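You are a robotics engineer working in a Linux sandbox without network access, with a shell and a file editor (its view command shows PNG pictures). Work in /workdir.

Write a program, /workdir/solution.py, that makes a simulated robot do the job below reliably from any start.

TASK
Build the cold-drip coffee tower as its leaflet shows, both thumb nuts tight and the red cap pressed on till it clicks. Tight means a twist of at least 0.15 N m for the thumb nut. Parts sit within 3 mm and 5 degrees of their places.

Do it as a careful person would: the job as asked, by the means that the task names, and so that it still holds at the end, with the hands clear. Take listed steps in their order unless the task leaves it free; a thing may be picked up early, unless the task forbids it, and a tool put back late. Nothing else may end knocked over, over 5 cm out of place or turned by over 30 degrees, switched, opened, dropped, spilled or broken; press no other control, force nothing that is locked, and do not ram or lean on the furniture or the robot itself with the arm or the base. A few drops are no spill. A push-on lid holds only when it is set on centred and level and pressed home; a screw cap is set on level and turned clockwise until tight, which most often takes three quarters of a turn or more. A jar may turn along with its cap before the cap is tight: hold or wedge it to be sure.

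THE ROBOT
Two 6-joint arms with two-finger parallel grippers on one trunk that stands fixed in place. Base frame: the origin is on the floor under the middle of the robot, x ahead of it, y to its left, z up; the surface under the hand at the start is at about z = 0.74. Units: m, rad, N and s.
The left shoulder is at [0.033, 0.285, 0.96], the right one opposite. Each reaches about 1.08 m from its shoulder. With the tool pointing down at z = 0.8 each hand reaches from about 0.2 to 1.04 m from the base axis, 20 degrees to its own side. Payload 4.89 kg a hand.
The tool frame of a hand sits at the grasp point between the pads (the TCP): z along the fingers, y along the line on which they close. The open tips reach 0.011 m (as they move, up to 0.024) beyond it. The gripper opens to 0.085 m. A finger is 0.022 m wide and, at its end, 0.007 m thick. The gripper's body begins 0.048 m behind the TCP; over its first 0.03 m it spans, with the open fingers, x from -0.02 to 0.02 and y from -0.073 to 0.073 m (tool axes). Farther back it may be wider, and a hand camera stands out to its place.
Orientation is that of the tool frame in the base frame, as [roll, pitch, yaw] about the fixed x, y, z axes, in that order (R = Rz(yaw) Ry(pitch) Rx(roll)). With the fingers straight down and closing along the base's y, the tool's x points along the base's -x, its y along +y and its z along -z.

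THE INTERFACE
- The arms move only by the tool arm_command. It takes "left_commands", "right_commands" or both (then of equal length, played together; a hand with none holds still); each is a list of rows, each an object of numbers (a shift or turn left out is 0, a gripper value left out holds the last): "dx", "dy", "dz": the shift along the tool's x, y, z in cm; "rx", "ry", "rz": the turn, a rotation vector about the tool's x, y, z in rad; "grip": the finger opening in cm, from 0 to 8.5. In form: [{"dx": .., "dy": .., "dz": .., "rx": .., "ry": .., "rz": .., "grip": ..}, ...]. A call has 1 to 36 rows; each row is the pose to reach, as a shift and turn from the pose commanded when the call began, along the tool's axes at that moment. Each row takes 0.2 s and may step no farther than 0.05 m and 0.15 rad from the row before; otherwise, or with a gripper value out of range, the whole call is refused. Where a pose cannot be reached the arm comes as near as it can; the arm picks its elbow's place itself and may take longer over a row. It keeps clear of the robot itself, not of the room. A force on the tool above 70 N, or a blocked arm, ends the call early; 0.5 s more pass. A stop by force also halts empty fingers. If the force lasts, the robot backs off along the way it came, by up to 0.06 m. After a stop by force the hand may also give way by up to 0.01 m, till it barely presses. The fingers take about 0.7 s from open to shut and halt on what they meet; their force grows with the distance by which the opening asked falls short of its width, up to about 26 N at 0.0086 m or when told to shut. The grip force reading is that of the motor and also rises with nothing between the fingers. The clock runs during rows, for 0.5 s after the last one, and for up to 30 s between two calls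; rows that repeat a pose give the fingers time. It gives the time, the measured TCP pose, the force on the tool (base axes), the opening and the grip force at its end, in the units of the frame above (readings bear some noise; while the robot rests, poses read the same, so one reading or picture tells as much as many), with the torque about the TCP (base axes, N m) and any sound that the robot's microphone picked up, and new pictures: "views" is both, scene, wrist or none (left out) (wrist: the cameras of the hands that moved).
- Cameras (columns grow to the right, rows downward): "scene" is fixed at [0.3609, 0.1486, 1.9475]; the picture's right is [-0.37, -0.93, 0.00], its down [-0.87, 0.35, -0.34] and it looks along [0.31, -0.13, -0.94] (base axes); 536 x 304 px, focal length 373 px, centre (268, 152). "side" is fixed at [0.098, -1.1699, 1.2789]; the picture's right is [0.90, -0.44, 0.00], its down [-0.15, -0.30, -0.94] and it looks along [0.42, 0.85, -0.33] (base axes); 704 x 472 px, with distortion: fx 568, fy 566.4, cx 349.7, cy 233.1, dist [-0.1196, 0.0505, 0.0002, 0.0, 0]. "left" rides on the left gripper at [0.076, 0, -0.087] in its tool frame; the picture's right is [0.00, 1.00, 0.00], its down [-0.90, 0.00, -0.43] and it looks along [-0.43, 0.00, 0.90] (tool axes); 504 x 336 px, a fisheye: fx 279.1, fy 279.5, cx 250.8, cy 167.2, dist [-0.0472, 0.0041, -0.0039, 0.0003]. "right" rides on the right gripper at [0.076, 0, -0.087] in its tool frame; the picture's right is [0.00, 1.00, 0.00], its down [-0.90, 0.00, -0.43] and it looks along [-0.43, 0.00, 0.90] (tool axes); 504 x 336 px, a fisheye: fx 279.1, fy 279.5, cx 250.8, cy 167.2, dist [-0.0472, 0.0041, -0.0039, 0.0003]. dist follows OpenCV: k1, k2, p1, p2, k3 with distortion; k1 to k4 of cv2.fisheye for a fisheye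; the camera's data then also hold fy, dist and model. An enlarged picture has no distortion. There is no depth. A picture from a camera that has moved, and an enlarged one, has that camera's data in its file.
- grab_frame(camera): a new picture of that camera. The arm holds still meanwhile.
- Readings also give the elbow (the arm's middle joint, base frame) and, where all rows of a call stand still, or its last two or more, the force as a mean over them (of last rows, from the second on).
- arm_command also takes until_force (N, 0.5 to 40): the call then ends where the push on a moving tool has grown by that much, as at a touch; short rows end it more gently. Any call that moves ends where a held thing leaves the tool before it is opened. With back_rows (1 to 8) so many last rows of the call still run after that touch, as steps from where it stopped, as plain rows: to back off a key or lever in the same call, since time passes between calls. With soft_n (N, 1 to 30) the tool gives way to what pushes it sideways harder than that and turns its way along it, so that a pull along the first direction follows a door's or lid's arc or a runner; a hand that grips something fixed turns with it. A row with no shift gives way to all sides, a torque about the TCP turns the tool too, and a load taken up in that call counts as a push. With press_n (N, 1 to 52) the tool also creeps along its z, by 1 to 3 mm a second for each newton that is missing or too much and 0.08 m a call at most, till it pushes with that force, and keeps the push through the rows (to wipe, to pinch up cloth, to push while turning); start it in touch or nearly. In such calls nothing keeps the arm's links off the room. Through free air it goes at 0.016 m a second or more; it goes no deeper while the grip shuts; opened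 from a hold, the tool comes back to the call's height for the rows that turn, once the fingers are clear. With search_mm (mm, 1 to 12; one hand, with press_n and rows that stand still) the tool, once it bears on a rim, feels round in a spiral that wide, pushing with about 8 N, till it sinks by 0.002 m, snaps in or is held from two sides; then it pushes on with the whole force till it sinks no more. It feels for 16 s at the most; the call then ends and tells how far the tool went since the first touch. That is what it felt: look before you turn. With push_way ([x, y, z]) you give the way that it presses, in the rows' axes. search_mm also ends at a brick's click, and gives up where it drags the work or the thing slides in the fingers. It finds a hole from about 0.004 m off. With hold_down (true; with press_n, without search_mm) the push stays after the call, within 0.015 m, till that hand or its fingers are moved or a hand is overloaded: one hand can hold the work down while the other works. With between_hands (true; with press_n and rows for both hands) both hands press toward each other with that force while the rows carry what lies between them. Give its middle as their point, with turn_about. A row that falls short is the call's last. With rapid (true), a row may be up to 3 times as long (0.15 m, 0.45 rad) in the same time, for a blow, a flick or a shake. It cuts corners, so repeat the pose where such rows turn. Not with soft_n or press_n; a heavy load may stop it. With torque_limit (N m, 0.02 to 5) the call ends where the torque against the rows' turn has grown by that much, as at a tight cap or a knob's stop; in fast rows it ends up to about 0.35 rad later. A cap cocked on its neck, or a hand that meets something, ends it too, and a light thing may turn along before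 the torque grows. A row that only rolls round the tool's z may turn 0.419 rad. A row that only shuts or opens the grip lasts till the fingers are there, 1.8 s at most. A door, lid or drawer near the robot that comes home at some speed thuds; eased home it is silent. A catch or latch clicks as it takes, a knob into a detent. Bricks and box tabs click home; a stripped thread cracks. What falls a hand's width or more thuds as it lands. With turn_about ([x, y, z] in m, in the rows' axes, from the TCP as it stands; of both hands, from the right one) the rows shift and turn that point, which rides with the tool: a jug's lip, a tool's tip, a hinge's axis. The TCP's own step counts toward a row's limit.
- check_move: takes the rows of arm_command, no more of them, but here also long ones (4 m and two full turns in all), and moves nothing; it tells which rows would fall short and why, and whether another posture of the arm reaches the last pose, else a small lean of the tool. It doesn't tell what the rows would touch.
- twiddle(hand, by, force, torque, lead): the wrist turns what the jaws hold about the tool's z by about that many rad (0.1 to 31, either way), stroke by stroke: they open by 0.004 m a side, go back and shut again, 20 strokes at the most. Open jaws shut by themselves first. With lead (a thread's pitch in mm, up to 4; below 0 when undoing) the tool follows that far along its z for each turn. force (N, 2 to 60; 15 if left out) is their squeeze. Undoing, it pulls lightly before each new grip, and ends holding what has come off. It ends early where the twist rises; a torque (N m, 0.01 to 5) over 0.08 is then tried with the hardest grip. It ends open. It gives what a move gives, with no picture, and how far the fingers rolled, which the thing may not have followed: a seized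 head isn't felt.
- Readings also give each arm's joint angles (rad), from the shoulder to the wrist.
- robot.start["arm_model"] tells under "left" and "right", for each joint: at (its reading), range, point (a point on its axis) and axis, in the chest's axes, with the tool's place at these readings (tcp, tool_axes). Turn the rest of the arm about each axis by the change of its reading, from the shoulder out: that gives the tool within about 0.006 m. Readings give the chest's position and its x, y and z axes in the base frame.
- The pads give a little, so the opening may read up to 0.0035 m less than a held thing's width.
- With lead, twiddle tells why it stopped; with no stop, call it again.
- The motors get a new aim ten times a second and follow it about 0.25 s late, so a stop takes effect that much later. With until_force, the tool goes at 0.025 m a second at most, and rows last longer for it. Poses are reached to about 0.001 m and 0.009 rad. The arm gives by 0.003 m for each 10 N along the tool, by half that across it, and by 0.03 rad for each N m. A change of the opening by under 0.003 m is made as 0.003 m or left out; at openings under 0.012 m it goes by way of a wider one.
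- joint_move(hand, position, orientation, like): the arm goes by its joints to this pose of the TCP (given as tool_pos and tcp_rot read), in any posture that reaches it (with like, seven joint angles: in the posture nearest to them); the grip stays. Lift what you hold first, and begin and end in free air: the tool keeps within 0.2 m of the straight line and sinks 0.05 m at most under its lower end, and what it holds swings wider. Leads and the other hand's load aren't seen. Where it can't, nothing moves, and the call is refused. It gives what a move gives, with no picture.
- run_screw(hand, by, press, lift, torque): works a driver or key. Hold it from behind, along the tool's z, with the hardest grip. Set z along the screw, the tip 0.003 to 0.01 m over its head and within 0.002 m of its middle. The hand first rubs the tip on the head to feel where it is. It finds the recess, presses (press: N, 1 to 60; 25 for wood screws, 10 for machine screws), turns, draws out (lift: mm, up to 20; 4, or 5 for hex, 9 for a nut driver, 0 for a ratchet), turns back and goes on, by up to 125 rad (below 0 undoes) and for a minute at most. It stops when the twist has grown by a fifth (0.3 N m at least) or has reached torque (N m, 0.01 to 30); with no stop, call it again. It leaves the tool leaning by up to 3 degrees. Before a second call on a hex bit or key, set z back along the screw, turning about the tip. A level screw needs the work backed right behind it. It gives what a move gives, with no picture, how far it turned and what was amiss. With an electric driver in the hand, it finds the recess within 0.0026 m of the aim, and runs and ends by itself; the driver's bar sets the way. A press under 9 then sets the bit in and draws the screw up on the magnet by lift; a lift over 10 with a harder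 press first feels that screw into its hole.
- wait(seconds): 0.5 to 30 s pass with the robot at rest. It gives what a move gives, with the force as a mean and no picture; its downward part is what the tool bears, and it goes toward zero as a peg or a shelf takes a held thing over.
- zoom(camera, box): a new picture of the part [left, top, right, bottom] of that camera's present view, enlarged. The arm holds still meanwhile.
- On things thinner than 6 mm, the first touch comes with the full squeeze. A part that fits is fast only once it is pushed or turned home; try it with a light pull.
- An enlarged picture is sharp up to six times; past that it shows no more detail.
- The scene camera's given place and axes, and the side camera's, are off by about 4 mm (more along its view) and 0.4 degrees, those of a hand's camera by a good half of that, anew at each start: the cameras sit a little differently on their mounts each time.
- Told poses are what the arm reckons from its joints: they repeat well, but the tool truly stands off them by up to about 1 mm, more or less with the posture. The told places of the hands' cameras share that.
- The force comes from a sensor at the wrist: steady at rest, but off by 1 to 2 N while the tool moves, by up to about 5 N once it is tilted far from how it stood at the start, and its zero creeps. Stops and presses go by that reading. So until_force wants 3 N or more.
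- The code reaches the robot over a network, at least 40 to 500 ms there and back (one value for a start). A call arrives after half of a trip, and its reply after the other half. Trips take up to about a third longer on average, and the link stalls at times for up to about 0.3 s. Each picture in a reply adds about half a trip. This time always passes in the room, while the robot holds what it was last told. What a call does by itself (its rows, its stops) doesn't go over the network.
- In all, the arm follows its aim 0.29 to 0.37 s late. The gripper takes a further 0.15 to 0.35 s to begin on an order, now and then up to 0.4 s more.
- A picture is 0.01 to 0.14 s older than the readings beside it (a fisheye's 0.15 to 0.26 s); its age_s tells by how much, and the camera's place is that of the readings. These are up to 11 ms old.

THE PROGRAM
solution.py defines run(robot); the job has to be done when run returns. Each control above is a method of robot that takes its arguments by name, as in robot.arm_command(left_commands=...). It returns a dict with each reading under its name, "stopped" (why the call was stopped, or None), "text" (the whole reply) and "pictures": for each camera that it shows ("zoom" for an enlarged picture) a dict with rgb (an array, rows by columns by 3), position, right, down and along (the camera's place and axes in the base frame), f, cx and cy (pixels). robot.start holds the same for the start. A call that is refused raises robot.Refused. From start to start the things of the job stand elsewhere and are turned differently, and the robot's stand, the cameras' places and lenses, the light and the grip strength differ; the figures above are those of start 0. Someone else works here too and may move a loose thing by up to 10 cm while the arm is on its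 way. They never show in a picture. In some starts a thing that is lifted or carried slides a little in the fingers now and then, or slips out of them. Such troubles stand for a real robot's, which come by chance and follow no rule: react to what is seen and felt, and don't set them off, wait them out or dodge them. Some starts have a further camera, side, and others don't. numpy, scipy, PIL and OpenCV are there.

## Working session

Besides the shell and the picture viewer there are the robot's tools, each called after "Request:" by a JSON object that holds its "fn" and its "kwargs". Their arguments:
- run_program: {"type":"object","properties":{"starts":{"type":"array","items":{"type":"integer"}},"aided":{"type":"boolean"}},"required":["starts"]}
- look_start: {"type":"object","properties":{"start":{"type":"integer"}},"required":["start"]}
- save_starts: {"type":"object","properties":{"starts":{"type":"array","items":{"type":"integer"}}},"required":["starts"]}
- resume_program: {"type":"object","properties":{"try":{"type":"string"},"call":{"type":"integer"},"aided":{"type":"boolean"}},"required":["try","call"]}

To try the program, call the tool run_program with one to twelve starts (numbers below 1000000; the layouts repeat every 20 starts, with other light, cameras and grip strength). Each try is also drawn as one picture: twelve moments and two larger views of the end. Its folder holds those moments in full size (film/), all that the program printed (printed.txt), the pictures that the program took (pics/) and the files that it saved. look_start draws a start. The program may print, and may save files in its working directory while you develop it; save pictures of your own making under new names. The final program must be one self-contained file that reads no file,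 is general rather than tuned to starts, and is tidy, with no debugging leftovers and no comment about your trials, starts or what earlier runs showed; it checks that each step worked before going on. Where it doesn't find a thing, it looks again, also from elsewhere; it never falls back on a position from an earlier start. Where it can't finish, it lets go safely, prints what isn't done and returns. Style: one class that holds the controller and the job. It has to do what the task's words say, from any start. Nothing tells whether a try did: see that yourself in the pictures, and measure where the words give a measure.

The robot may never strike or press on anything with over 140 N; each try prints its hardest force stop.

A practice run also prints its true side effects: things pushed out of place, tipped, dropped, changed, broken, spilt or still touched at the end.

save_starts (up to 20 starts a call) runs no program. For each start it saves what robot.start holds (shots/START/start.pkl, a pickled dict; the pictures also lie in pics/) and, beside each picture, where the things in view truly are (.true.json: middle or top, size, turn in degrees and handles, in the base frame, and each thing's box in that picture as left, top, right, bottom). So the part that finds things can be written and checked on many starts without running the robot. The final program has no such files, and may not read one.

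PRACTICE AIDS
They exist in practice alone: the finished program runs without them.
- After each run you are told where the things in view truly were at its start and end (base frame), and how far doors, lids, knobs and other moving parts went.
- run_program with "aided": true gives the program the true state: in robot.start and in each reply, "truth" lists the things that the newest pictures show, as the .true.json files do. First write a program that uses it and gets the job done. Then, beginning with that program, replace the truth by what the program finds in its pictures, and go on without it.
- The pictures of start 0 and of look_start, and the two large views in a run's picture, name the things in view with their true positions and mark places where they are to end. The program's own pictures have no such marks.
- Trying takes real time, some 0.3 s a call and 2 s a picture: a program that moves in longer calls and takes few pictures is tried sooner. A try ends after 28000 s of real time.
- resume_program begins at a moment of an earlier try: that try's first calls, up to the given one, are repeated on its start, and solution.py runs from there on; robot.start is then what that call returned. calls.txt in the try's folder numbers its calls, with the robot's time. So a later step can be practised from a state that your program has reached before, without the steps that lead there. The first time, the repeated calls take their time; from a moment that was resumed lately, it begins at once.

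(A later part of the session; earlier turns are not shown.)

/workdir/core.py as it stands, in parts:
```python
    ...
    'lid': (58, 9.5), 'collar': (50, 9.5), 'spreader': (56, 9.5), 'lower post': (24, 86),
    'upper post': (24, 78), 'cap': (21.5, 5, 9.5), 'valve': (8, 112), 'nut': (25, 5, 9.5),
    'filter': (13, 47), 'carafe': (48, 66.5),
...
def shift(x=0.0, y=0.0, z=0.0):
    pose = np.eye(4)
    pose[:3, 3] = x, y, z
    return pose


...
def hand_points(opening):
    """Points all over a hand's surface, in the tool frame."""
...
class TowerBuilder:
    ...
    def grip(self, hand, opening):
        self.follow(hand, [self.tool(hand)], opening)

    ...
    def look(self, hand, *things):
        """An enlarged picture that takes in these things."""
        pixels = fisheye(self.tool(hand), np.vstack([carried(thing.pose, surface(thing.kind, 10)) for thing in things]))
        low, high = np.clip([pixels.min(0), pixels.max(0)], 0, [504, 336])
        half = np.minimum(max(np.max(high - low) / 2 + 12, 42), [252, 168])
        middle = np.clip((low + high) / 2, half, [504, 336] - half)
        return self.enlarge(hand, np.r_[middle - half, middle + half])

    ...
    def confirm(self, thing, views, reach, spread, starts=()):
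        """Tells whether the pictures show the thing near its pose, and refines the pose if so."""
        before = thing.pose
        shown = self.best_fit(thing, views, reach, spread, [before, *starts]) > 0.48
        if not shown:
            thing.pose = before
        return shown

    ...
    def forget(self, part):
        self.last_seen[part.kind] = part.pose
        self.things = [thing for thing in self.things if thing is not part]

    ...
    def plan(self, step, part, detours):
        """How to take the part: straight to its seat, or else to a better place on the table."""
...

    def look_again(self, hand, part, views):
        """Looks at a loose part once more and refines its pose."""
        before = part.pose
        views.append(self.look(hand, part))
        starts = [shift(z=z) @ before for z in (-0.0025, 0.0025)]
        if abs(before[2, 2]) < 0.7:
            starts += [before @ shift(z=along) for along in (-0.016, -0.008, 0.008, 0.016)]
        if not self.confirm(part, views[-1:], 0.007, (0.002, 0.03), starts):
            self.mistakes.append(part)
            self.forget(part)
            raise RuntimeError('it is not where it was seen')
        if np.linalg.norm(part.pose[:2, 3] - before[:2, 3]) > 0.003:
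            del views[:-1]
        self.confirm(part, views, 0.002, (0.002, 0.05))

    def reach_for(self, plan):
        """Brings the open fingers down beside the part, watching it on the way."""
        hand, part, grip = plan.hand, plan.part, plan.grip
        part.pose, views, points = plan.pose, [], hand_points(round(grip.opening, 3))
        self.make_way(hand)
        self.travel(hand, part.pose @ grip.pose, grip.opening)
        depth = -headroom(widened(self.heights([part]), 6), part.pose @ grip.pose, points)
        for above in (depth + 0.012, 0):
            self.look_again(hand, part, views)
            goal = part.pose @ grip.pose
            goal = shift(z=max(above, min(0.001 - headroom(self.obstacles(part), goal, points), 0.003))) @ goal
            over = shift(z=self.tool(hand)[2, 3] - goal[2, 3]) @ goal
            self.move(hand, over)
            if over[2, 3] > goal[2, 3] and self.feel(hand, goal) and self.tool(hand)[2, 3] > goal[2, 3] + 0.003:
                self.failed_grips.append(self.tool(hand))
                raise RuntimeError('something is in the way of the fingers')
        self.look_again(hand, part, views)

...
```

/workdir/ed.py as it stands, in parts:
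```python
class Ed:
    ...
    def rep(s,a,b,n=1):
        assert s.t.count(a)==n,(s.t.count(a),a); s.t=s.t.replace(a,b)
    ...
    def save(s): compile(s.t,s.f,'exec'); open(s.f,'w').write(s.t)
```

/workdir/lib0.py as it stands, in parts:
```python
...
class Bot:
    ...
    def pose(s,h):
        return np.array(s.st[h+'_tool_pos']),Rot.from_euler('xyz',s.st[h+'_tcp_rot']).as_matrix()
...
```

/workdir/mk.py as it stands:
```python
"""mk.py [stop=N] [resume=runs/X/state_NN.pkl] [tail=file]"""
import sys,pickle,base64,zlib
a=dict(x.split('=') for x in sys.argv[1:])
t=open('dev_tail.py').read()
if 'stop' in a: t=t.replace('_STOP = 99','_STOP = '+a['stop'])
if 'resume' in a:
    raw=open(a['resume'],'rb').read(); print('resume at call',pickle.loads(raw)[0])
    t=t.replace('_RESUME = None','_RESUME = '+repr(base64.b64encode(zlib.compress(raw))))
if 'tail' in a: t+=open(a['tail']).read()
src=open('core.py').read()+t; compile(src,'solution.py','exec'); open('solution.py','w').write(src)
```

```bash
cd /workdir && cat ed.py && python - <<'E'
from ed import Ed
e=Ed('core.py')
e.rep('''    def look_again(self, hand, part, views):
        """Looks at a loose part once more and refines its pose."""
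        before = part.pose
        views.append(self.look(hand, part))
        starts = [shift(z=z) @ before for z in (-0.0025, 0.0025)]
        if abs(before[2, 2]) < 0.7:
            starts += [before @ shift(z=along) for along in (-0.016, -0.008, 0.008, 0.016)]
        if not self.confirm(part, views[-1:], 0.007, (0.002, 0.03), starts):
            self.mistakes.append(part)
            self.forget(part)
            raise RuntimeError('it is not where it was seen')
        if np.linalg.norm(part.pose[:2, 3] - before[:2, 3]) > 0.003:
            del views[:-1]
        self.confirm(part, views, 0.002, (0.002, 0.05))
''','''    def look_again(self, hand, part):
        """Looks at a loose part once more and refines its pose."""
        starts = [shift(z=z) @ part.pose for z in (-0.0025, 0.0025)]
        if abs(part.pose[2, 2]) < 0.7:
            starts += [part.pose @ shift(z=along) for along in (-0.016, -0.008, 0.008, 0.016)]
        if not self.confirm(part, [self.look(hand, part)], 0.007, (0.002, 0.04), starts):
            self.mistakes.append(part)
            self.forget(part)
            raise RuntimeError('it is not where it was seen')
''')
e.rep("part.pose, views, points = plan.pose, [], hand_points(round(grip.opening, 3))","part.pose, points = plan.pose, hand_points(round(grip.opening, 3))")
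e.rep("""            self.look_again(hand, part, views)
            goal""","""            self.look_again(hand, part)
            goal""")
e.rep("""        self.look_again(hand, part, views)

    def pick""","""        self.look_again(hand, part)

    def pick""")
e.save()
E
grep -n "look_again" core.py; grep -n "nut" runs/029_start71/log.txt | sed -n 1,60p | cut -c1-220
```

```text
class Ed:
    def __init__(s,f='core.py'): s.f=f; s.t=open(f).read()
    def rep(s,a,b,n=1):
        assert s.t.count(a)==n,(s.t.count(a),a); s.t=s.t.replace(a,b)
    def cut(s,a,b,new):
        assert s.t.count(a)==1,(s.t.count(a),a); i=s.t.index(a); j=s.t.index(b,i+len(a)) if b else len(s.t); s.t=s.t[:i]+new+s.t[j:]
    def save(s): compile(s.t,s.f,'exec'); open(s.f,'w').write(s.t)
1266:    def look_again(self, hand, part):
1284:            self.look_again(hand, part)
1292:        self.look_again(hand, part)
20: 108   174  find -> ('nut', ('0.38', '(579.5 -296.7 745.5 t0.0)')) 
25: 108   174  find -> ('nut', ('0.36', '(596.8 -233.7 744.7 t0.0)')) 
144: 227   375 fit nut [217, 220] q0.85 [0.6 0.0 -0.5|0.0 -0.0 0.0] (580.2 -296.7 744.9 t0.0) err [-17.8 -61.7   1. ]
145: 227   375 fit nut [217, 220, 223] q0.91 [1.0 -0.3 0.0|0.0 -0.0 -0.0] (597.8 -234.0 744.7 t0.0) err [-0.2  1.   0.8]
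174: 264   454 fit nut [254, 257] q0.87 [-0.2 0.1 -0.4|0.0 -0.0 0.0] (580.0 -296.6 744.5 t0.0) err [-18.  -61.6   0.6]
175: 264   454 fit nut [254, 257, 260] q0.91 [-0.0 0.2 -0.2|0.0 -0.0 -0.0] (597.8 -233.7 744.4 t0.0) err [-0.2  1.2  0.5]
339: 435   768 === STEP 12 nut 0
342: 437   773  fit nut [437] q0.78 [-1.6 -0.8 0.2|-0.0 0.0 0.0] (578.4 -297.3 744.7 t0.0) err [-19.6 -62.3   0.8]
343: 437   773  fit nut [437] q0.78 [-0.0 -0.0 0.0|-0.0 0.0 0.0] (578.4 -297.3 744.7 t0.0) err [-19.6 -62.3   0.8]
345: 440   781  fit nut [440] q0.78 [0.7 0.1 0.2|-0.0 0.0 0.0] (579.1 -297.3 744.9 t0.1) err [-18.9 -62.3   1. ]
346: 440   781  fit nut [437, 440] q0.56 [-1.4 0.1 1.7|0.4 1.3 -0.0] (577.6 -297.2 746.6 t1.4) err [-20.2 -62.2   2.7]
348: 443   784  fit nut [443] q0.78 [1.5 -0.3 -1.8|-0.6 -1.0 0.1] (579.1 -297.4 744.8 t0.4) err [-18.8 -62.4   0.9]
349: 443   784  fit nut [437, 440, 443] q0.65 [-0.0 0.1 0.0|-0.0 -0.0 0.1] (579.1 -297.4 744.8 t0.4) err [-18.9 -62.4   0.9]
354: 445   788 === STEP 12 nut 1
358: 461   805 fit nut [451, 454, 457] q0.87 [-0.1 -0.2 -0.4|-0.0 -0.0 -0.0] (597.8 -233.9 744.0 t0.0) err [-0.2  1.1  0.1]
360: 461   805 finds -> ('nut', ['0.71 (579.6 -290.9 743.1 t1.6)', '0.06 (656.0 -269.6 759.3 t106.7)', '0.05 (653.0 -367.3 760.9 t117.8)']) 
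361: 468   828   agreement -> nut 0.80 (579.4 -291.5 744.2 t1.5) like 0.89 
362: 468   828   agreement -> nut 0.80 (579.4 -291.5 744.2 t1.5) like 0.89 
368: 470   835  fit nut [470] q0.76 [-0.3 -0.5 0.6|-0.0 0.0 0.0] (597.5 -234.4 744.6 t0.0) err [-0.5  0.6  0.7]
369: 470   835  fit nut [470] q0.77 [-0.0 -0.0 0.1|-0.0 0.0 0.0] (597.4 -234.4 744.7 t0.0) err [-0.6  0.6  0.8]
371: 473   842  fit nut [473] q0.75 [-0.4 0.0 0.2|-0.0 0.0 0.0] (597.0 -234.4 744.9 t0.0) err [-1.   0.6  1. ]
372: 473   842  fit nut [470, 473] q0.71 [0.6 -0.0 -0.8|-0.0 -0.1 -0.0] (597.6 -234.4 744.1 t0.1) err [-0.4  0.6  0.2]
374: 476   846  fit nut [476] q0.77 [-0.4 0.2 0.8|-0.0 0.2 -0.0] (597.2 -234.2 744.9 t0.2) err [-0.8  0.8  1. ]
375: 476   846  fit nut [470, 473, 476] q0.60 [0.1 -0.1 -0.3|0.0 -0.0 0.0] (597.3 -234.3 744.6 t0.2) err [-0.6  0.7  0.7]
377: 478   848   fit nut [478] q0.81 [-0.1 0.9 0.1|-0.0 -0.0 0.0] (597.3 -233.4 744.8 t0.2) err [-0.7  0.6  0.8]
381: 485   860   fit nut [485] q0.76 [0.2 0.1 0.4|0.0 -0.0 0.1] (646.1 66.2 1025.2 t0.4) err [0.  0.2 0.3]
406: 525  1078  fit nut [525] q0.83 [0.4 0.1 -7.1|0.0 0.0 0.0] (646.2 66.9 995.1 t0.1) err [-0.8  0.9  1.1]
408: 525  1078 === STEP 13 nut 0
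410: 527  1083  fit nut [527] q0.78 [-0.3 0.4 0.7|-0.5 1.2 -0.0] (579.0 -291.1 744.9 t0.2) err [ -68.  -357.1 -249. ]
411: 527  1083  fit nut [527] q0.77 [-0.0 -0.0 0.1|-0.0 0.0 -0.0] (579.0 -291.1 745.0 t0.2) err [ -68.  -357.1 -249. ]
414: 531  1091  fit nut [531] q0.79 [-0.1 -0.5 -0.4|-0.0 0.0 -0.0] (578.9 -291.6 744.6 t0.2) err [ -68.1 -357.6 -249.4]
415: 531  1091  fit nut [527, 531] q0.61 [0.1 0.0 -0.2|-0.0 0.0 -0.0] (579.0 -291.6 744.4 t0.2) err [ -68.  -357.6 -249.5]
417: 534  1094  fit nut [534] q0.78 [-0.2 0.1 0.4|0.0 0.0 -0.0] (578.8 -291.5 744.9 t0.1) err [ -68.2 -357.5 -249.1]
418: 534  1094  fit nut [527, 531, 534] q0.66 [0.0 -0.0 -0.1|0.0 0.0 -0.0] (578.8 -291.5 744.8 t0.1) err [ -68.2 -357.5 -249.1]
420: 536  1097   fit nut [536] q0.74 [-0.2 0.7 0.2|0.0 -0.0 0.0] (578.6 -290.9 744.9 t0.1) err [ -68.4 -356.9 -249. ]
421: 536  1097   fit nut [536] q0.74 [0.0 0.0 -0.0|0.0 -0.0 0.0] (578.6 -290.9 744.9 t0.1) err [ -68.4 -356.9 -249. ]
425: 542  1108   fit nut [542] q0.73 [0.6 0.1 0.3|0.0 -0.0 0.1] (704.3 -69.6 1025.2 t0.2) err [  57.3 -135.6   31.3]
426: 542  1108   fit nut [542] q0.73 [0.0 0.0 -0.0|0.0 -0.0 0.0] (704.3 -69.6 1025.2 t0.2) err [  57.3 -135.6   31.3]
448: 574  1308  fit nut [574] q0.80 [0.1 -0.7 -7.1|-0.0 -0.0 -0.0] (704.1 -70.5 995.2 t0.3) err [  58.1 -136.5    1.3]
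```

```bash
cd /workdir && python - <<'E'
from ed import Ed
e=Ed('core.py')
e.rep("'cap': (21.5, 5, 9.5), 'valve': (8, 112), 'nut': (25, 5, 9.5),","'cap': (21.5, 5, 8.5), 'valve': (8, 112), 'nut': (25, 5, 8.5),")
e.save()
E
ls runs/029_start71 | grep -v "^ov_\|^state_" ; cat runs/029_start71/printed.txt | tail -20; tail -5 runs/029_start71/calls.txt; cat st.py | head -40; ls *.py *.sh
```

```text
calls.txt
film
film.png
fits.pkl
log.txt
pics
printed.txt
solution.py
steps 18 real 2100 MB 335 [base: the base was not seen clea@47] [dark shelf:slipped out of the fi@210] [dark shelf:slipped out of the fi@247] [nut: the fingers did not close o@445]
677 1495.5 s arm_command
678 1496.9 s arm_command
679 1497.1 s zoom
680 1502.6 s arm_command
681 1504.8 s arm_command
from off import *
import pickle
def state(run,name):
    b=bot(); n,st=pickle.load(open('runs/%s/state_%s.pkl'%(run,name),'rb')); b.__dict__.update(st)
    if isinstance(b.trays,list):
        b.trays=dict(zip(SIDES,b.trays)); b.middle=np.mean([t.pose[:2,3] for t in b.trays.values()],0)
    if isinstance(b.tower,list): b.tower=dict(enumerate(b.tower))
    return b
def P(a): return '(%.1f %.1f %.1f t%.1f)' % (*(a[:3, 3] * 1e3), np.degrees(np.arccos(np.clip(a[2, 2], -1, 1))))
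bench.py
cases.py
core.py
core_v0.py
core_v1.py
core_v2.py
core_v3.py
core_v4.py
core_v5.py
core_v6.py
core_v7.py
core_v8.py
core_v9.py
dev_head.py
dev_tail.py
dims.py
dims2.py
drop.py
dump.py
e1.py
e2.py
e3.py
e4.py
e5.py
ed.py
ex.py
excases.py
exp_twist.py
fitsdb.py
lg.sh
lib0.py
mc.py
mk.py
mont.py
mosaic.py
mz.py
off.py
ortho.py
ov.py
prof.py
qs.py
shapes.py
shots.py
solution.py
st.py
stock.py
stock2.py
t1.py
t10.py
t11.py
t12.py
t13.py
t2.py
t20.py
t21.py
t22.py
t23.py
t24.py
t25.py
t26.py
t27.py
t28.py
t29.py
t3.py
t30.py
t31.py
t32.py
t33.py
t34.py
t35.py
t36.py
t37.py
t38.py
t39.py
t4.py
t5.py
t6.py
t7.py
t8.py
t9.py
tail_collect.py
tail_side.py
tail_x.py
truth.py
vis.py
x1.py
x2.py
x3.py
x4.py
x5.py
zm.py
```

```bash
cd /workdir && python -m pyflakes core.py 2>&1 | head; python - <<'E'
import ast,re
src=open('core.py').read(); t=ast.parse(src)
names=[n.name for n in ast.walk(t) if isinstance(n,ast.FunctionDef)]+[x.id for n in t.body if isinstance(n,ast.Assign) for tt in n.targets for x in ast.walk(tt) if isinstance(x,ast.Name)]
for n in names:
    c=len(re.findall(r'\b'+n+r'\b',src))
    if c<2: print('unused',n)
print(max(len(l) for l in src.split('\n')), sum(len(l)>120 for l in src.split('\n')))
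E
python mk.py; cp core.py core_v10.py
```

```text
python3.13: No module named pyflakes
unused run
unused __init__
127 8
```

Request:
{"fn": "run_program", "kwargs": {"starts": [77,78,79,80,81,82,83,84], "aided": true}}

```text
start 77: the program ran to its end; ended at 1354 s after 529 calls; force stops 0; side effects: none; picture: runs/030_start77/film.png
truly, at the start (base frame, m): drip tower base middle [0.666, -0.016, 0.763], turned -75.0 degrees; small carafe middle [0.847, 0.398, 0.784], turned -88.0 degrees; drip collar middle [0.638, 0.248, 0.753], turned -88.0 degrees; lower post middle [0.84, -0.23, 0.815], turned -90.0 degrees; upper post middle [0.84, -0.35, 0.805], turned -90.0 degrees; lower post middle [0.84, -0.29, 0.815], turned -90.0 degrees; upper post middle [0.84, -0.41, 0.805], turned -90.0 degrees; dark shelf middle [0.76, -0.315, 0.758], turned -90.0 degrees; pale shelf middle [0.628, -0.5, 0.746], turned 174.0 degrees; amber grounds glass middle [0.854, 0.296, 0.788], turned -88.0 degrees; stone filter middle [0.751, 0.414, 0.773], turned -102.0 degrees; drip spreader middle [0.66, 0.418, 0.754], turned -171.0 degrees; blue water glass middle [0.756, 0.304, 0.795], turned -88.0 degrees; drip valve middle [0.804, 0.229, 0.809], turned -88.0 degrees; tank lid middle [0.66, 0.319, 0.753], turned -88.0 degrees; thumb nut middle [0.646, -0.213, 0.752], turned 80.0 degrees
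truly, at the end (base frame, m): drip tower base middle [0.666, -0.016, 0.763], turned -75.0 degrees; small carafe middle [0.665, -0.015, 0.802], turned -133.0 degrees; drip collar middle [0.665, -0.015, 0.843], turned -147.0 degrees; lower post middle [0.647, 0.056, 0.833], turned -166.0 degrees; upper post middle [0.685, -0.087, 0.943], turned -78.0 degrees; lower post middle [0.685, -0.088, 0.833], turned -167.0 degrees; upper post middle [0.647, 0.056, 0.943], turned 13.0 degrees; dark shelf middle [0.666, -0.015, 0.876], turned -76.0 degrees; pale shelf middle [0.666, -0.015, 0.988], turned -75.0 degrees; amber grounds glass middle [0.665, -0.015, 0.904], turned -119.0 degrees; stone filter middle [0.664, -0.015, 0.915], turned -142.0 degrees; drip spreader middle [0.664, -0.015, 0.951], turned 143.0 degrees; blue water glass middle [0.666, -0.015, 1.023], turned -89.0 degrees; drip valve middle [0.666, -0.014, 1.035], turned -28.0 degrees; tank lid middle [0.667, -0.014, 1.076], turned -58.0 degrees; thumb nut middle [0.685, -0.087, 1.002], turned 75.0 degrees
steps 18 real 2006 MB 334

start 78: the program ran to its end; ended at 1238 s after 545 calls; force stops 0; side effects: none; picture: runs/030_start78/film.png
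truly, at the start (base frame, m): drip tower base middle [0.63, 0.118, 0.763], turned -76.0 degrees; small carafe middle [0.775, 0.537, 0.784], turned -90.0 degrees; drip collar middle [0.56, 0.395, 0.753], turned -90.0 degrees; lower post middle [0.786, -0.081, 0.815], turned -90.0 degrees; upper post middle [0.786, -0.201, 0.805], turned -90.0 degrees; lower post middle [0.786, -0.141, 0.815], turned -90.0 degrees; upper post middle [0.786, -0.261, 0.805], turned -90.0 degrees; dark shelf middle [0.706, -0.166, 0.758], turned -90.0 degrees; pale shelf middle [0.559, -0.203, 0.759], turned 168.0 degrees; amber grounds glass middle [0.814, 0.412, 0.788], turned -133.0 degrees; stone filter middle [0.699, 0.537, 0.773], turned 107.0 degrees; drip spreader middle [0.575, 0.537, 0.754], turned -90.0 degrees; blue water glass middle [0.623, 0.617, 0.791], turned 68.0 degrees; drip valve middle [0.725, 0.37, 0.809], turned -90.0 degrees; tank lid middle [0.585, 0.465, 0.753], turned -90.0 degrees; thumb nut middle [0.551, -0.075, 0.752], turned 20.0 degrees
truly, at the end (base frame, m): drip tower base middle [0.63, 0.118, 0.763], turned -76.0 degrees; small carafe middle [0.63, 0.118, 0.802], turned -121.0 degrees; drip collar middle [0.63, 0.117, 0.843], turned -137.0 degrees; lower post middle [0.613, 0.19, 0.833], turned -167.0 degrees; upper post middle [0.613, 0.19, 0.943], turned 101.0 degrees; lower post middle [0.648, 0.046, 0.833], turned -77.0 degrees; upper post middle [0.648, 0.046, 0.943], turned -77.0 degrees; dark shelf middle [0.63, 0.118, 0.876], turned -76.0 degrees; pale shelf middle [0.631, 0.118, 0.988], turned -77.0 degrees; amber grounds glass middle [0.63, 0.117, 0.904], turned -164.0 degrees; stone filter middle [0.63, 0.116, 0.915], turned 76.0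 degrees; drip spreader middle [0.629, 0.117, 0.951], turned -165.0 degrees; blue water glass middle [0.631, 0.118, 1.023], turned 21.0 degrees; drip valve middle [0.631, 0.118, 1.035], turned -100.0 degrees; tank lid middle [0.63, 0.118, 1.076], turned -121.0 degrees; thumb nut middle [0.648, 0.046, 1.002], turned 20.0 degrees
steps 18 real 2045 MB 342

start 79: the program ran to its end; ended at 1170 s after 540 calls; force stops 0; side effects: none; picture: runs/030_start79/film.png
truly, at the start (base frame, m): drip tower base middle [0.695, 0.0, 0.763], turned -79.0 degrees; small carafe middle [0.793, 0.378, 0.784], turned 26.0 degrees; drip collar middle [0.56, 0.245, 0.753], turned -90.0 degrees; lower post middle [0.79, -0.23, 0.815], turned -90.0 degrees; upper post middle [0.79, -0.35, 0.805], turned -90.0 degrees; lower post middle [0.79, -0.29, 0.815], turned -90.0 degrees; upper post middle [0.79, -0.41, 0.805], turned -90.0 degrees; dark shelf middle [0.71, -0.315, 0.758], turned -90.0 degrees; pale shelf middle [0.618, -0.315, 0.758], turned -90.0 degrees; amber grounds glass middle [0.778, 0.285, 0.788], turned -90.0 degrees; stone filter middle [0.636, 0.396, 0.773], turned 101.0 degrees; drip spreader middle [0.539, 0.472, 0.753], turned 50.0 degrees; blue water glass middle [0.68, 0.297, 0.795], turned -90.0 degrees; drip valve middle [0.725, 0.22, 0.809], turned -90.0 degrees; tank lid middle [0.585, 0.315, 0.753], turned -90.0 degrees; thumb nut middle [0.553, -0.208, 0.752], turned 165.0 degrees
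truly, at the end (base frame, m): drip tower base middle [0.695, 0.0, 0.763], turned -79.0 degrees; small carafe middle [0.695, 0.0, 0.802], turned -8.0 degrees; drip collar middle [0.694, 0.0, 0.843], turned -143.0 degrees; lower post middle [0.681, 0.073, 0.833], turned -170.0 degrees; upper post middle [0.681, 0.073, 0.943], turned 99.0 degrees; lower post middle [0.71, -0.072, 0.833], turned -80.0 degrees; upper post middle [0.71, -0.072, 0.943], turned -80.0 degrees; dark shelf middle [0.695, 0.0, 0.876], turned -79.0 degrees; pale shelf middle [0.696, 0.001, 0.988], turned 101.0 degrees; amber grounds glass middle [0.695, 0.0, 0.904], turned -109.0 degrees; stone filter middle [0.695, 0.0, 0.915], turned 67.0 degrees; drip spreader middle [0.696, -0.001, 0.951], turned 1.0 degrees; blue water glass middle [0.696, 0.0, 1.023], turned -64.0 degrees; drip valve middle [0.697, 0.0, 1.035], turned 26.0 degrees; tank lid middle [0.697, -0.001, 1.076], turned -34.0 degrees; thumb nut middle [0.71, -0.072, 1.002], turned 152.0 degrees
steps 18 real 1803 MB 337 [upper post: something is in the @253]

start 80: the program ran to its end; ended at 1185 s after 552 calls; force stops 0; side effects: none; picture: runs/030_start80/film.png
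truly, at the start (base frame, m): drip tower base middle [0.616, 0.105, 0.763], turned -84.0 degrees; small carafe middle [0.784, 0.509, 0.784], turned 71.0 degrees; drip collar middle [0.56, 0.345, 0.753], turned -90.0 degrees; lower post middle [0.79, -0.13, 0.815], turned -90.0 degrees; upper post middle [0.79, -0.25, 0.805], turned -90.0 degrees; lower post middle [0.79, -0.19, 0.815], turned -90.0 degrees; upper post middle [0.79, -0.31, 0.805], turned -90.0 degrees; dark shelf middle [0.71, -0.215, 0.758], turned -90.0 degrees; pale shelf middle [0.568, -0.358, 0.756], turned 9.0 degrees; amber grounds glass middle [0.778, 0.385, 0.788], turned -90.0 degrees; stone filter middle [0.675, 0.487, 0.773], turned -90.0 degrees; drip spreader middle [0.574, 0.518, 0.755], turned -88.0 degrees; blue water glass middle [0.66, 0.568, 0.791], turned -95.0 degrees; drip valve middle [0.725, 0.32, 0.809], turned -90.0 degrees; tank lid middle [0.571, 0.438, 0.753], turned -88.0 degrees; thumb nut middle [0.546, -0.108, 0.752], turned 104.0 degrees
truly, at the end (base frame, m): drip tower base middle [0.616, 0.105, 0.763], turned -84.0 degrees; small carafe middle [0.616, 0.106, 0.802], turned 32.0 degrees; drip collar middle [0.615, 0.106, 0.843], turned -117.0 degrees; lower post middle [0.608, 0.179, 0.833], turned -175.0 degrees; upper post middle [0.608, 0.179, 0.943], turned 94.0 degrees; lower post middle [0.624, 0.032, 0.833], turned -175.0 degrees; upper post middle [0.624, 0.032, 0.943], turned -86.0 degrees; dark shelf middle [0.616, 0.105, 0.876], turned -84.0 degrees; pale shelf middle [0.616, 0.106, 0.988], turned 97.0 degrees; amber grounds glass middle [0.616, 0.105, 0.904], turned -129.0 degrees; stone filter middle [0.617, 0.106, 0.915], turned -174.0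 degrees; drip spreader middle [0.617, 0.106, 0.951], turned -156.0 degrees; blue water glass middle [0.617, 0.105, 1.023], turned -148.0 degrees; drip valve middle [0.617, 0.105, 1.035], turned -114.0 degrees; tank lid middle [0.617, 0.104, 1.076], turned -126.0 degrees; thumb nut middle [0.608, 0.179, 1.002], turned -159.0 degrees
steps 18 real 1865 MB 332 [collar:is not where it was seen@90]

start 81: the program ran to its end; ended at 1336 s after 574 calls; force stops 0; side effects: none; picture: runs/030_start81/film.png
truly, at the start (base frame, m): drip tower base middle [0.663, -0.007, 0.763], turned -106.0 degrees; small carafe middle [0.775, 0.387, 0.784], turned -90.0 degrees; drip collar middle [0.56, 0.245, 0.753], turned -90.0 degrees; lower post middle [0.792, -0.238, 0.815], turned -91.0 degrees; upper post middle [0.79, -0.358, 0.805], turned -91.0 degrees; lower post middle [0.791, -0.298, 0.815], turned -91.0 degrees; upper post middle [0.789, -0.418, 0.805], turned -91.0 degrees; dark shelf middle [0.715, -0.423, 0.759], turned 85.0 degrees; pale shelf middle [0.618, -0.32, 0.758], turned -91.0 degrees; amber grounds glass middle [0.778, 0.285, 0.788], turned -90.0 degrees; stone filter middle [0.672, 0.363, 0.773], turned 44.0 degrees; drip spreader middle [0.585, 0.357, 0.754], turned 51.0 degrees; blue water glass middle [0.647, 0.252, 0.795], turned -127.0 degrees; drip valve middle [0.725, 0.22, 0.809], turned -90.0 degrees; tank lid middle [0.606, 0.472, 0.752], turned 142.0 degrees; thumb nut middle [0.556, -0.207, 0.752], turned 27.0 degrees
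truly, at the end (base frame, m): drip tower base middle [0.663, -0.007, 0.763], turned -106.0 degrees; small carafe middle [0.663, -0.006, 0.802], turned -136.0 degrees; drip collar middle [0.663, -0.006, 0.843], turned -121.0 degrees; lower post middle [0.683, 0.064, 0.833], turned 163.0 degrees; upper post middle [0.643, -0.078, 0.943], turned -106.0 degrees; lower post middle [0.643, -0.078, 0.833], turned -17.0 degrees; upper post middle [0.682, 0.064, 0.943], turned -17.0 degrees; dark shelf middle [0.663, -0.007, 0.876], turned -106.0 degrees; pale shelf middle [0.663, -0.007, 0.988], turned 75.0 degrees; amber grounds glass middle [0.663, -0.008, 0.904], turned -116.0 degrees; stone filter middle [0.664, -0.008, 0.915], turned 14.0 degrees; drip spreader middle [0.663, -0.008, 0.951], turned 4.0 degrees; blue water glass middle [0.663, -0.006, 1.023], turned -158.0 degrees; drip valve middle [0.662, -0.006, 1.035], turned -1.0 degrees; tank lid middle [0.663, -0.005, 1.076], turned 81.0 degrees; thumb nut middle [0.682, 0.064, 1.002], turned -12.0 degrees
steps 18 real 2060 MB 332 [lid:slipped out of the fingers@479]

start 82: the program ran to its end; ended at 1367 s after 590 calls; force stops 0; side effects: none; picture: runs/030_start82/film.png
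truly, at the start (base frame, m): drip tower base middle [0.63, 0.096, 0.763], turned -90.0 degrees; small carafe middle [0.762, 0.511, 0.784], turned -57.0 degrees; drip collar middle [0.56, 0.345, 0.753], turned -90.0 degrees; lower post middle [0.79, -0.13, 0.815], turned -90.0 degrees; upper post middle [0.79, -0.25, 0.805], turned -90.0 degrees; lower post middle [0.79, -0.19, 0.815], turned -90.0 degrees; upper post middle [0.79, -0.31, 0.805], turned -90.0 degrees; dark shelf middle [0.71, -0.215, 0.758], turned -90.0 degrees; pale shelf middle [0.618, -0.215, 0.758], turned -90.0 degrees; amber grounds glass middle [0.778, 0.385, 0.788], turned -90.0 degrees; stone filter middle [0.675, 0.487, 0.773], turned -90.0 degrees; drip spreader middle [0.569, 0.507, 0.754], turned 128.0 degrees; blue water glass middle [0.68, 0.397, 0.795], turned -90.0 degrees; drip valve middle [0.725, 0.32, 0.809], turned -90.0 degrees; tank lid middle [0.585, 0.415, 0.753], turned -90.0 degrees; thumb nut middle [0.536, -0.124, 0.752], turned -44.0 degrees
truly, at the end (base frame, m): drip tower base middle [0.63, 0.096, 0.763], turned -90.0 degrees; small carafe middle [0.63, 0.096, 0.802], turned -87.0 degrees; drip collar middle [0.629, 0.096, 0.843], turned -137.0 degrees; lower post middle [0.63, 0.169, 0.833], turned 179.0 degrees; upper post middle [0.63, 0.169, 0.943], turned -1.0 degrees; lower post middle [0.63, 0.022, 0.833], turned -92.0 degrees; upper post middle [0.63, 0.022, 0.943], turned -92.0 degrees; dark shelf middle [0.63, 0.096, 0.876], turned -91.0 degrees; pale shelf middle [0.63, 0.096, 0.988], turned -91.0 degrees; amber grounds glass middle [0.63, 0.095, 0.904], turned -120.0 degrees; stone filter middle [0.629, 0.095, 0.915], turned -121.0 degrees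; drip spreader middle [0.631, 0.095, 0.951], turned 83.0 degrees; blue water glass middle [0.63, 0.095, 1.023], turned -117.0 degrees; drip valve middle [0.629, 0.094, 1.035], turned -90.0 degrees; tank lid middle [0.63, 0.095, 1.076], turned -120.0 degrees; thumb nut middle [0.63, 0.022, 1.002], turned -47.0 degrees
steps 18 real 2225 MB 336 [upper post:slipped out of the fi@280]

start 83: the program ran to its end; ended at 1138 s after 545 calls; force stops 0; side effects: none; picture: runs/030_start83/film.png
truly, at the start (base frame, m): drip tower base middle [0.779, 0.003, 0.763], turned -85.0 degrees; small carafe middle [0.892, 0.391, 0.784], turned -96.0 degrees; drip collar middle [0.697, 0.26, 0.753], turned -90.0 degrees; lower post middle [0.89, -0.23, 0.815], turned -90.0 degrees; upper post middle [0.89, -0.35, 0.805], turned -90.0 degrees; lower post middle [0.89, -0.29, 0.815], turned -90.0 degrees; upper post middle [0.89, -0.41, 0.805], turned -90.0 degrees; dark shelf middle [0.81, -0.315, 0.758], turned -90.0 degrees; pale shelf middle [0.718, -0.315, 0.758], turned -90.0 degrees; amber grounds glass middle [0.94, 0.272, 0.788], turned -73.0 degrees; stone filter middle [0.797, 0.435, 0.773], turned -47.0 degrees; drip spreader middle [0.713, 0.402, 0.754], turned -90.0 degrees; blue water glass middle [0.817, 0.311, 0.795], turned -90.0 degrees; drip valve middle [0.862, 0.234, 0.809], turned -90.0 degrees; tank lid middle [0.722, 0.33, 0.753], turned -90.0 degrees; thumb nut middle [0.634, -0.23, 0.752], turned 28.0 degrees
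truly, at the end (base frame, m): drip tower base middle [0.716, 0.004, 0.763], turned -79.0 degrees; small carafe middle [0.716, 0.003, 0.802], turned -116.0 degrees; drip collar middle [0.716, 0.004, 0.843], turned -141.0 degrees; lower post middle [0.73, -0.069, 0.833], turned -80.0 degrees; upper post middle [0.73, -0.07, 0.943], turned -81.0 degrees; lower post middle [0.702, 0.076, 0.833], turned -170.0 degrees; upper post middle [0.702, 0.076, 0.943], turned -81.0 degrees; dark shelf middle [0.717, 0.004, 0.876], turned -79.0 degrees; pale shelf middle [0.717, 0.004, 0.988], turned 101.0 degrees; amber grounds glass middle [0.717, 0.004, 0.904], turned -168.0 degrees; stone filter middle [0.717, 0.004, 0.915], turned -67.0 degrees; drip spreader middle [0.716, 0.005, 0.951], turned -169.0 degrees; blue water glass middle [0.717, 0.004, 1.023], turned -50.0 degrees; drip valve middle [0.718, 0.004, 1.035], turned -35.0 degrees; tank lid middle [0.718, 0.003, 1.076], turned -34.0 degrees; thumb nut middle [0.702, 0.076, 1.002], turned 118.0 degrees
steps 18 real 1808 MB 331 follow_tower@1/73

start 84: the program ran to its end; ended at 1260 s after 564 calls; force stops 0; side effects: none; picture: runs/030_start84/film.png
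truly, at the start (base frame, m): drip tower base middle [0.803, 0.131, 0.763], turned -111.0 degrees; small carafe middle [0.875, 0.487, 0.784], turned -90.0 degrees; drip collar middle [0.66, 0.345, 0.753], turned -90.0 degrees; lower post middle [0.89, -0.13, 0.815], turned -90.0 degrees; upper post middle [0.89, -0.25, 0.805], turned -90.0 degrees; lower post middle [0.89, -0.19, 0.815], turned -90.0 degrees; upper post middle [0.89, -0.31, 0.805], turned -90.0 degrees; dark shelf middle [0.81, -0.356, 0.758], turned -103.0 degrees; pale shelf middle [0.718, -0.215, 0.758], turned -90.0 degrees; amber grounds glass middle [0.878, 0.385, 0.788], turned -90.0 degrees; stone filter middle [0.775, 0.487, 0.773], turned -90.0 degrees; drip spreader middle [0.675, 0.487, 0.754], turned -90.0 degrees; blue water glass middle [0.705, 0.568, 0.791], turned -159.0 degrees; drip valve middle [0.825, 0.32, 0.809], turned -90.0 degrees; tank lid middle [0.734, 0.362, 0.753], turned -101.0 degrees; thumb nut middle [0.835, -0.14, 0.752], turned -162.0 degrees
truly, at the end (base frame, m): drip tower base middle [0.69, 0.053, 0.763], turned -110.0 degrees; small carafe middle [0.689, 0.054, 0.802], turned -125.0 degrees; drip collar middle [0.689, 0.054, 0.843], turned -109.0 degrees; lower post middle [0.665, -0.016, 0.833], turned -22.0 degrees; upper post middle [0.665, -0.016, 0.943], turned -112.0 degrees; lower post middle [0.715, 0.123, 0.833], turned 160.0 degrees; upper post middle [0.715, 0.123, 0.943], turned 158.0 degrees; dark shelf middle [0.691, 0.053, 0.876], turned -110.0 degrees; pale shelf middle [0.691, 0.054, 0.988], turned -110.0 degrees; amber grounds glass middle [0.69, 0.053, 0.904], turned -110.0 degrees; stone filter middle [0.69, 0.052, 0.915], turned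 -125.0 degrees; drip spreader middle [0.691, 0.053, 0.951], turned -140.0 degrees; blue water glass middle [0.69, 0.053, 1.023], turned 151.0 degrees; drip valve middle [0.69, 0.052, 1.035], turned -50.0 degrees; tank lid middle [0.69, 0.052, 1.076], turned -91.0 degrees; thumb nut middle [0.665, -0.016, 1.002], turned -149.0 degrees
steps 18 real 1904 MB 580
```

View /workdir/runs/030_start84/film.png

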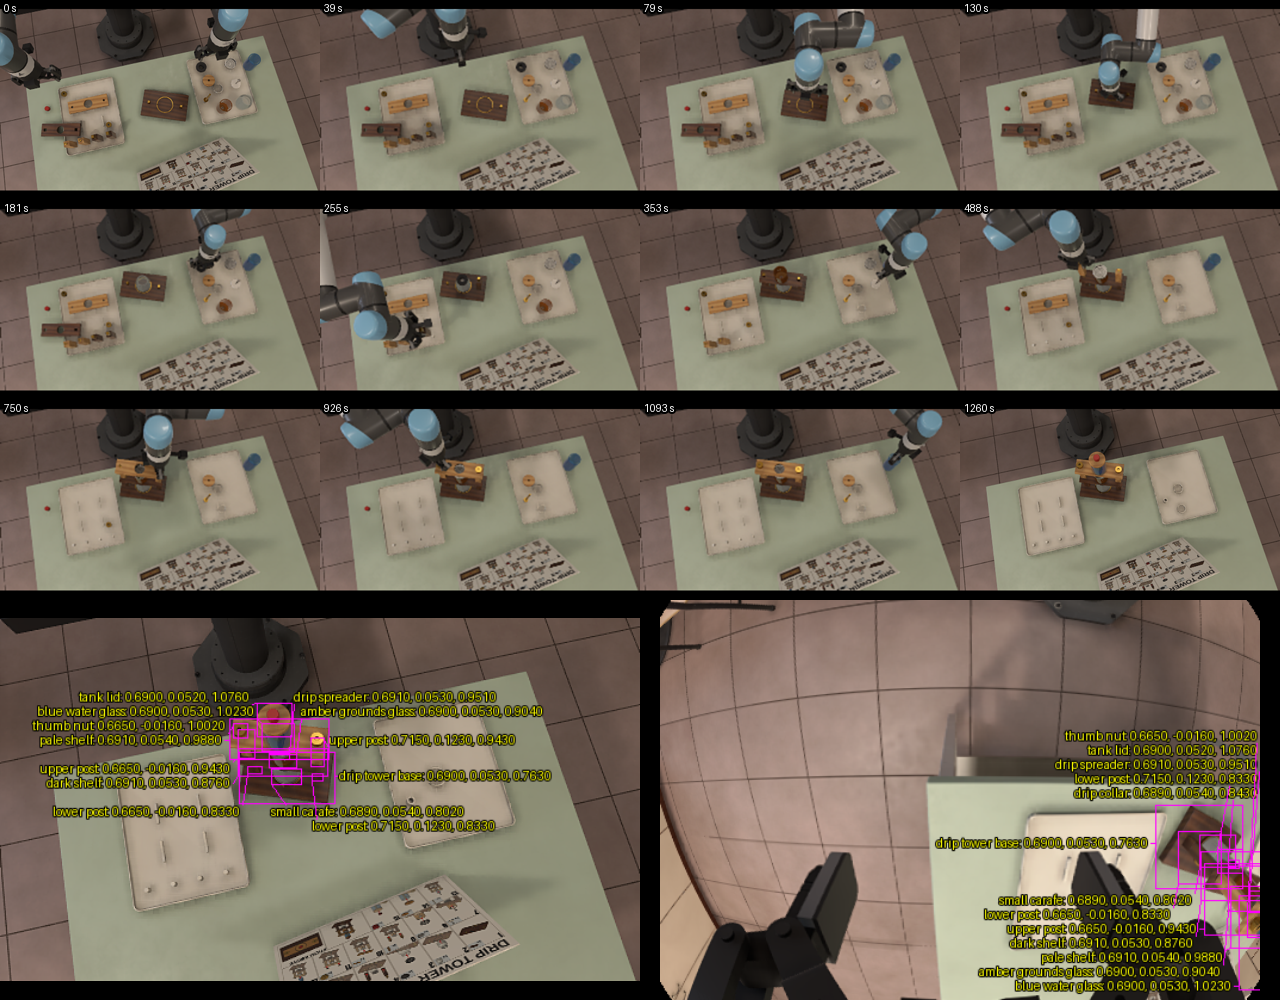

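```bash
cd /workdir; for r in runs/030_*; do echo $r; grep -E "twist ->|snap|verify -> .*|twiddle" $r/log.txt | grep -E "twist ->|snap|CALL twiddle.*(torque asked|too hard)" | cut -c1-200; grep "verify ->" $r/log.txt | tail -6 | awk '{printf "%s %s %s %s %s | ", $5,$6,$7,$8,$9}'; echo; done
```

```text
runs/030_start77
 367   881  CALL twiddle {'hand': 'right', 'by': 6.0, 'lead': 1.25, 'torque': 0.25} stopped= the twist at the wrist rose to the torque asked for (646.5 55.4 1026.4 t179.7) F [0.5 0.1 0. ] T [-0.02, 0.
 370   887  twist -> ('-1.9', [-3.0]) 
 417  1125  CALL twiddle {'hand': 'right', 'by': 6.0, 'lead': 1.25, 'torque': 0.25} stopped= the twist at the wrist rose to the torque asked for (684.9 -87.5 1026.6 t179.9) F [0.5 0.2 0.2] T [-0.07, 0
 420  1130  twist -> ('-1.7', [-2.0]) 
 523  1341  CALL arm_command {'press_n': 35, 'push_way': [0.004999979166692709, 0.015591826855098726, 0.9998659385855952]} stopped= None (666.8 -16.7 1128.3 t178.6) F [ 0.  -2.5 34.4] T [0.02, 0.06, -
 523  1341  TEXT right joints allow a turn about the tool's z of: [4.363, -1.571] / heard: snap
[-0.3 0.6 0.7|0.1 0.0 -75.3] | [0.3 -0.8 0.8|-0.2 0.2 -89.9] | [0.3 -0.2 0.1|-0.1 0.1 -105.0] | [-0.5 -0.6 0.3|-0.2 0.1 -15.0] | [-0.4 -0.1 1.1|-0.2 -0.3 -75.0] | [0.2 1.1 0.2|-0.7 -0.6 0.4] | 
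runs/030_start78
 365   762  CALL twiddle {'hand': 'right', 'by': 6.0, 'lead': 1.25, 'torque': 0.25} stopped= the twist at the wrist rose to the torque asked for (612.3 189.8 1025.9 t179.8) F [-0.2  0.4  0.7] T [-0.06
 368   768  twist -> ('-2.5', [-3.0]) 
 422  1008  CALL twiddle {'hand': 'right', 'by': 6.0, 'lead': 1.25, 'torque': 0.25} stopped= the twist at the wrist rose to the torque asked for (648.5 46.1 1025.9 t179.6) F [0.  0.5 0.7] T [-0.1, -0.
 425  1013  twist -> ('-3.2', [-4.0]) 
 437  1053  CALL twiddle {'hand': 'right', 'by': 6.0, 'lead': 1.25, 'torque': 0.25} stopped= the twist at the wrist rose to the torque asked for (649.0 46.3 1026.2 t179.7) F [0.3 0.7 0.5] T [-0.13, 0.
 440  1058  twist -> ('-1.0', [-1.0]) 
 534  1218  CALL arm_command {'until_force': 12} stopped= stopped in row 6 (right hand): TOUCH (631.7 111.9 1120.4 t164.8) F [-0.1 -0.3 -0.1] T [-0.04, -0.05, 0.0] w 21.6 ['heard: snap']
[0.3 0.5 0.9|0.0 0.5 -150.0] | [-0.6 -1.2 0.8|-0.1 -0.0 -74.9] | [-0.1 -0.3 0.2|-0.0 0.1 -119.9] | [-0.7 0.1 0.4|-0.1 0.0 -120.1] | [-0.2 0.3 1.1|0.2 -0.1 -120.1] | [-0.4 -0.0 0.3|-0.9 1.8 -179.8] | 
runs/030_start79
 369   738  CALL twiddle {'hand': 'right', 'by': 6.0, 'lead': 1.25, 'torque': 0.25} stopped= the twist at the wrist rose to the torque asked for (680.0 73.9 1025.7 t179.9) F [-0.1  0.  -0.4] T [-0.01,
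 372   744  twist -> ('-2.0', [-2.0]) 
 427   982  CALL twiddle {'hand': 'right', 'by': 6.0, 'lead': 1.25, 'torque': 0.25} stopped= the twist at the wrist rose to the torque asked for (708.6 -71.4 1026.9 t179.6) F [-1.1  0.4 -0.3] T [-0.06
 430   988  twist -> ('-1.5', [-1.0]) 
 533  1157  CALL arm_command {'press_n': 35, 'push_way': [-0.003999989333341866, 0.00859247911199733, 0.9999550836852836]} stopped= None (695.4 0.2 1128.5 t178.9) F [-0.6 -0.2 35.4] T [-0.03, -0.01, 0
 533  1157  TEXT right joints allow a turn about the tool's z of: [5.411, -0.524] / heard: snap
[-0.2 0.1 1.3|0.2 -0.1 -120.0] | [-0.1 -0.9 1.1|-0.1 0.0 -89.8] | [-0.1 -0.4 0.0|-0.1 0.1 -74.9] | [1.1 -0.7 0.6|-0.1 0.0 15.3] | [-0.1 -0.2 0.8|-0.1 0.2 -45.2] | [0.6 0.1 0.6|-0.3 -0.9 59.9] | 
runs/030_start80
 386   762  CALL twiddle {'hand': 'right', 'by': 6.0, 'lead': 1.25, 'torque': 0.25} stopped= the twist at the wrist rose to the torque asked for (608.2 180.0 1026.7 t179.8) F [-0.5 -0.5  0.1] T [0.05,
 389   769  twist -> ('-2.7', [-2.0]) 
 442  1004  CALL twiddle {'hand': 'right', 'by': 6.0, 'lead': 1.25, 'torque': 0.25} stopped= the twist at the wrist rose to the torque asked for (625.6 33.7 1025.6 t179.6) F [-0.2 -0.2 -0.2] T [0.04, 
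 445  1008  twist -> ('-2.8', [-2.0]) 
 546  1175  CALL arm_command {'press_n': 35, 'push_way': [-0.001999998666666933, -0.025589808705497853, 0.9996705265715047]} stopped= None (617.3 105.6 1129.4 t178.4) F [-0.5 -0.6 32.6] T [0.04, -0.03
 546  1175  TEXT right joints allow a turn about the tool's z of: [1.222, -4.712] / heard: snap
[-0.1 0.7 1.0|-0.1 -0.1 30.0] | [-0.3 -0.5 0.7|-0.0 -0.2 -74.9] | [-0.3 -0.3 0.3|0.1 0.0 -119.8] | [-0.4 0.1 0.2|0.0 0.1 -120.4] | [0.8 -0.9 1.0|0.2 -0.3 -119.7] | [0.0 0.1 0.7|1.2 1.4 -165.1] | 
runs/030_start81
 360   768  CALL twiddle {'hand': 'right', 'by': 6.0, 'lead': 1.25, 'torque': 0.25} stopped= the twist at the wrist rose to the torque asked for (681.3 65.0 1026.1 t179.7) F [ 0.6  0.3 -0.4] T [-0.04,
 363   775  twist -> ('-1.9', [-2.0]) 
 409  1007  CALL twiddle {'hand': 'right', 'by': 6.0, 'lead': 1.25, 'torque': 0.25} stopped= the twist at the wrist rose to the torque asked for (642.6 -77.7 1025.8 t179.8) F [0.3 0.7 0.2] T [-0.12, 0
 412  1011  twist -> ('-0.7', [0.0]) 
 568  1325  CALL arm_command {'press_n': 20, 'push_way': [0.008999878500492072, -0.003592500360130739, 0.9999530469617754]} stopped= None (661.7 -5.7 1128.7 t179.3) F [-0.3 -0.1 20.4] T [-0.08, 0.11, 
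 568  1325  TEXT right joints allow a turn about the tool's z of: [2.094, -4.014] / heard: snap
[-0.0 -0.3 0.9|0.1 -0.4 -89.9] | [-0.1 -0.8 1.3|-0.1 0.1 -60.0] | [-0.7 0.8 0.5|0.1 0.0 -104.9] | [-0.1 0.3 0.9|0.1 0.1 14.6] | [0.0 0.3 1.2|0.2 -0.1 -90.3] | [-0.5 -0.0 0.5|-0.1 0.1 -104.9] | 
runs/030_start82
 403   848  CALL twiddle {'hand': 'right', 'by': 6.0, 'lead': 1.25, 'torque': 0.25} stopped= the twist at the wrist rose to the torque asked for (629.7 169.7 1027.2 t179.7) F [-0.2  0.3  0.6] T [-0.04
 406   855  twist -> ('-2.9', [-3.0]) 
 418   896  CALL twiddle {'hand': 'right', 'by': 6.0, 'lead': 1.25, 'torque': 0.25} stopped= the twist at the wrist rose to the torque asked for (630.2 169.9 1026.7 t179.9) F [-0.4  0.   0.3] T [0.0, 
 421   904  twist -> ('-0.1', [0.0]) 
 468  1138  CALL twiddle {'hand': 'right', 'by': 6.0, 'lead': 1.25, 'torque': 0.25} stopped= the twist at the wrist rose to the torque asked for (630.7 21.8 1026.1 t179.9) F [ 0.  -0.1  0. ] T [0.01, 
 471  1142  twist -> ('-3.1', [-3.0]) 
 482  1179  CALL twiddle {'hand': 'right', 'by': 6.0, 'lead': 1.25, 'torque': 0.25} stopped= the twist at the wrist rose to the torque asked for (630.1 22.0 1025.9 t179.8) F [-0.4 -0.3  0. ] T [0.01, 
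 485  1184  twist -> ('-1.5', [-2.0]) 
 584  1356  CALL arm_command {'press_n': 20, 'push_way': [0.0019999986666669333, -0.006592592648516741, 0.9999762685821619]} stopped= None (629.6 94.9 1128.9 t179.1) F [-0.7  0.5 19.6] T [-0.06, -0.06
 584  1356  TEXT right joints allow a turn about the tool's z of: [1.222, -4.887] / heard: snap
[0.2 -0.0 1.2|0.1 -0.1 44.8] | [-0.2 -0.1 0.9|0.2 0.0 -60.3] | [-0.5 -0.6 0.2|-0.0 0.1 -104.8] | [-0.1 -1.4 0.2|0.0 0.0 -90.2] | [-0.2 0.4 1.0|-0.1 -0.1 -105.1] | [-0.0 0.3 -0.1|-0.7 1.0 -164.8] | 
runs/030_start83
 387   738  CALL twiddle {'hand': 'right', 'by': 6.0, 'lead': 1.25, 'torque': 0.25} stopped= the twist at the wrist rose to the torque asked for (703.3 76.7 1025.7 t179.7) F [ 0.1 -0.3  0. ] T [0.05, 
 390   744  twist -> ('-2.7', [-3.0]) 
 436   962  CALL twiddle {'hand': 'right', 'by': 6.0, 'lead': 1.25, 'torque': 0.25} stopped= the twist at the wrist rose to the torque asked for (730.3 -69.6 1025.8 t179.7) F [ 0.3  0.1 -0.1] T [-0.03
 439   966  twist -> ('-1.2', [-1.0]) 
 539  1129  CALL arm_command {'press_n': 20, 'push_way': [-0.24837274781277893, 0.005417376938984253, 0.9686493845406764]} stopped= None (717.4 8.0 1129.9 t165.5) F [ 1.1  1.1 20.3] T [-0.1, 0.11, 0.0
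 539  1129  TEXT right joints allow a turn about the tool's z of: [1.222, -4.712] / heard: snap
[-0.4 0.9 1.5|0.3 -0.1 14.9] | [0.7 -0.9 1.1|0.1 -0.0 -90.4] | [-0.2 0.4 0.0|-0.1 0.1 -60.1] | [1.2 -0.2 -0.5|-0.2 0.0 29.8] | [-0.7 -0.5 1.0|0.1 0.1 -44.8] | [0.3 0.3 0.2|-0.4 -1.7 179.7] | 
runs/030_start84
 396   825  CALL twiddle {'hand': 'left', 'by': 6.0, 'lead': 1.25, 'torque': 0.25} stopped= the twist at the wrist rose to the torque asked for (715.8 122.9 1026.9 t179.7) F [0.4 1.1 0.2] T [-0.16, 0.
 399   830  twist -> ('-2.6', [-2.0]) 
 452  1077  CALL twiddle {'hand': 'right', 'by': 6.0, 'lead': 1.25, 'torque': 0.25} stopped= the twist at the wrist rose to the torque asked for (665.4 -16.4 1025.5 t179.7) F [-0.8 -1.4  0.2] T [0.2, 
 455  1081  twist -> ('-2.1', [-2.0]) 
 558  1250  CALL arm_command {'press_n': 35, 'push_way': [-0.2541802294448886, 0.0015403452095173187, 0.9671556432632648]} stopped= None (689.3 56.1 1130.8 t165.0) F [ 0.6  0.7 35.9] T [-0.03, 0.02, -
 558  1250  TEXT right joints allow a turn about the tool's z of: [0.873, -5.061] / heard: snap
[-0.3 0.4 1.2|-0.0 0.1 -90.3] | [-0.9 -0.6 2.0|0.1 -0.0 -44.8] | [0.5 0.1 -0.1|-0.0 0.1 -90.3] | [-0.6 -1.2 0.5|-0.2 0.1 15.1] | [0.2 0.2 1.2|0.2 0.0 -60.1] | [-0.1 0.2 1.4|0.1 1.7 -165.0] | 
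```

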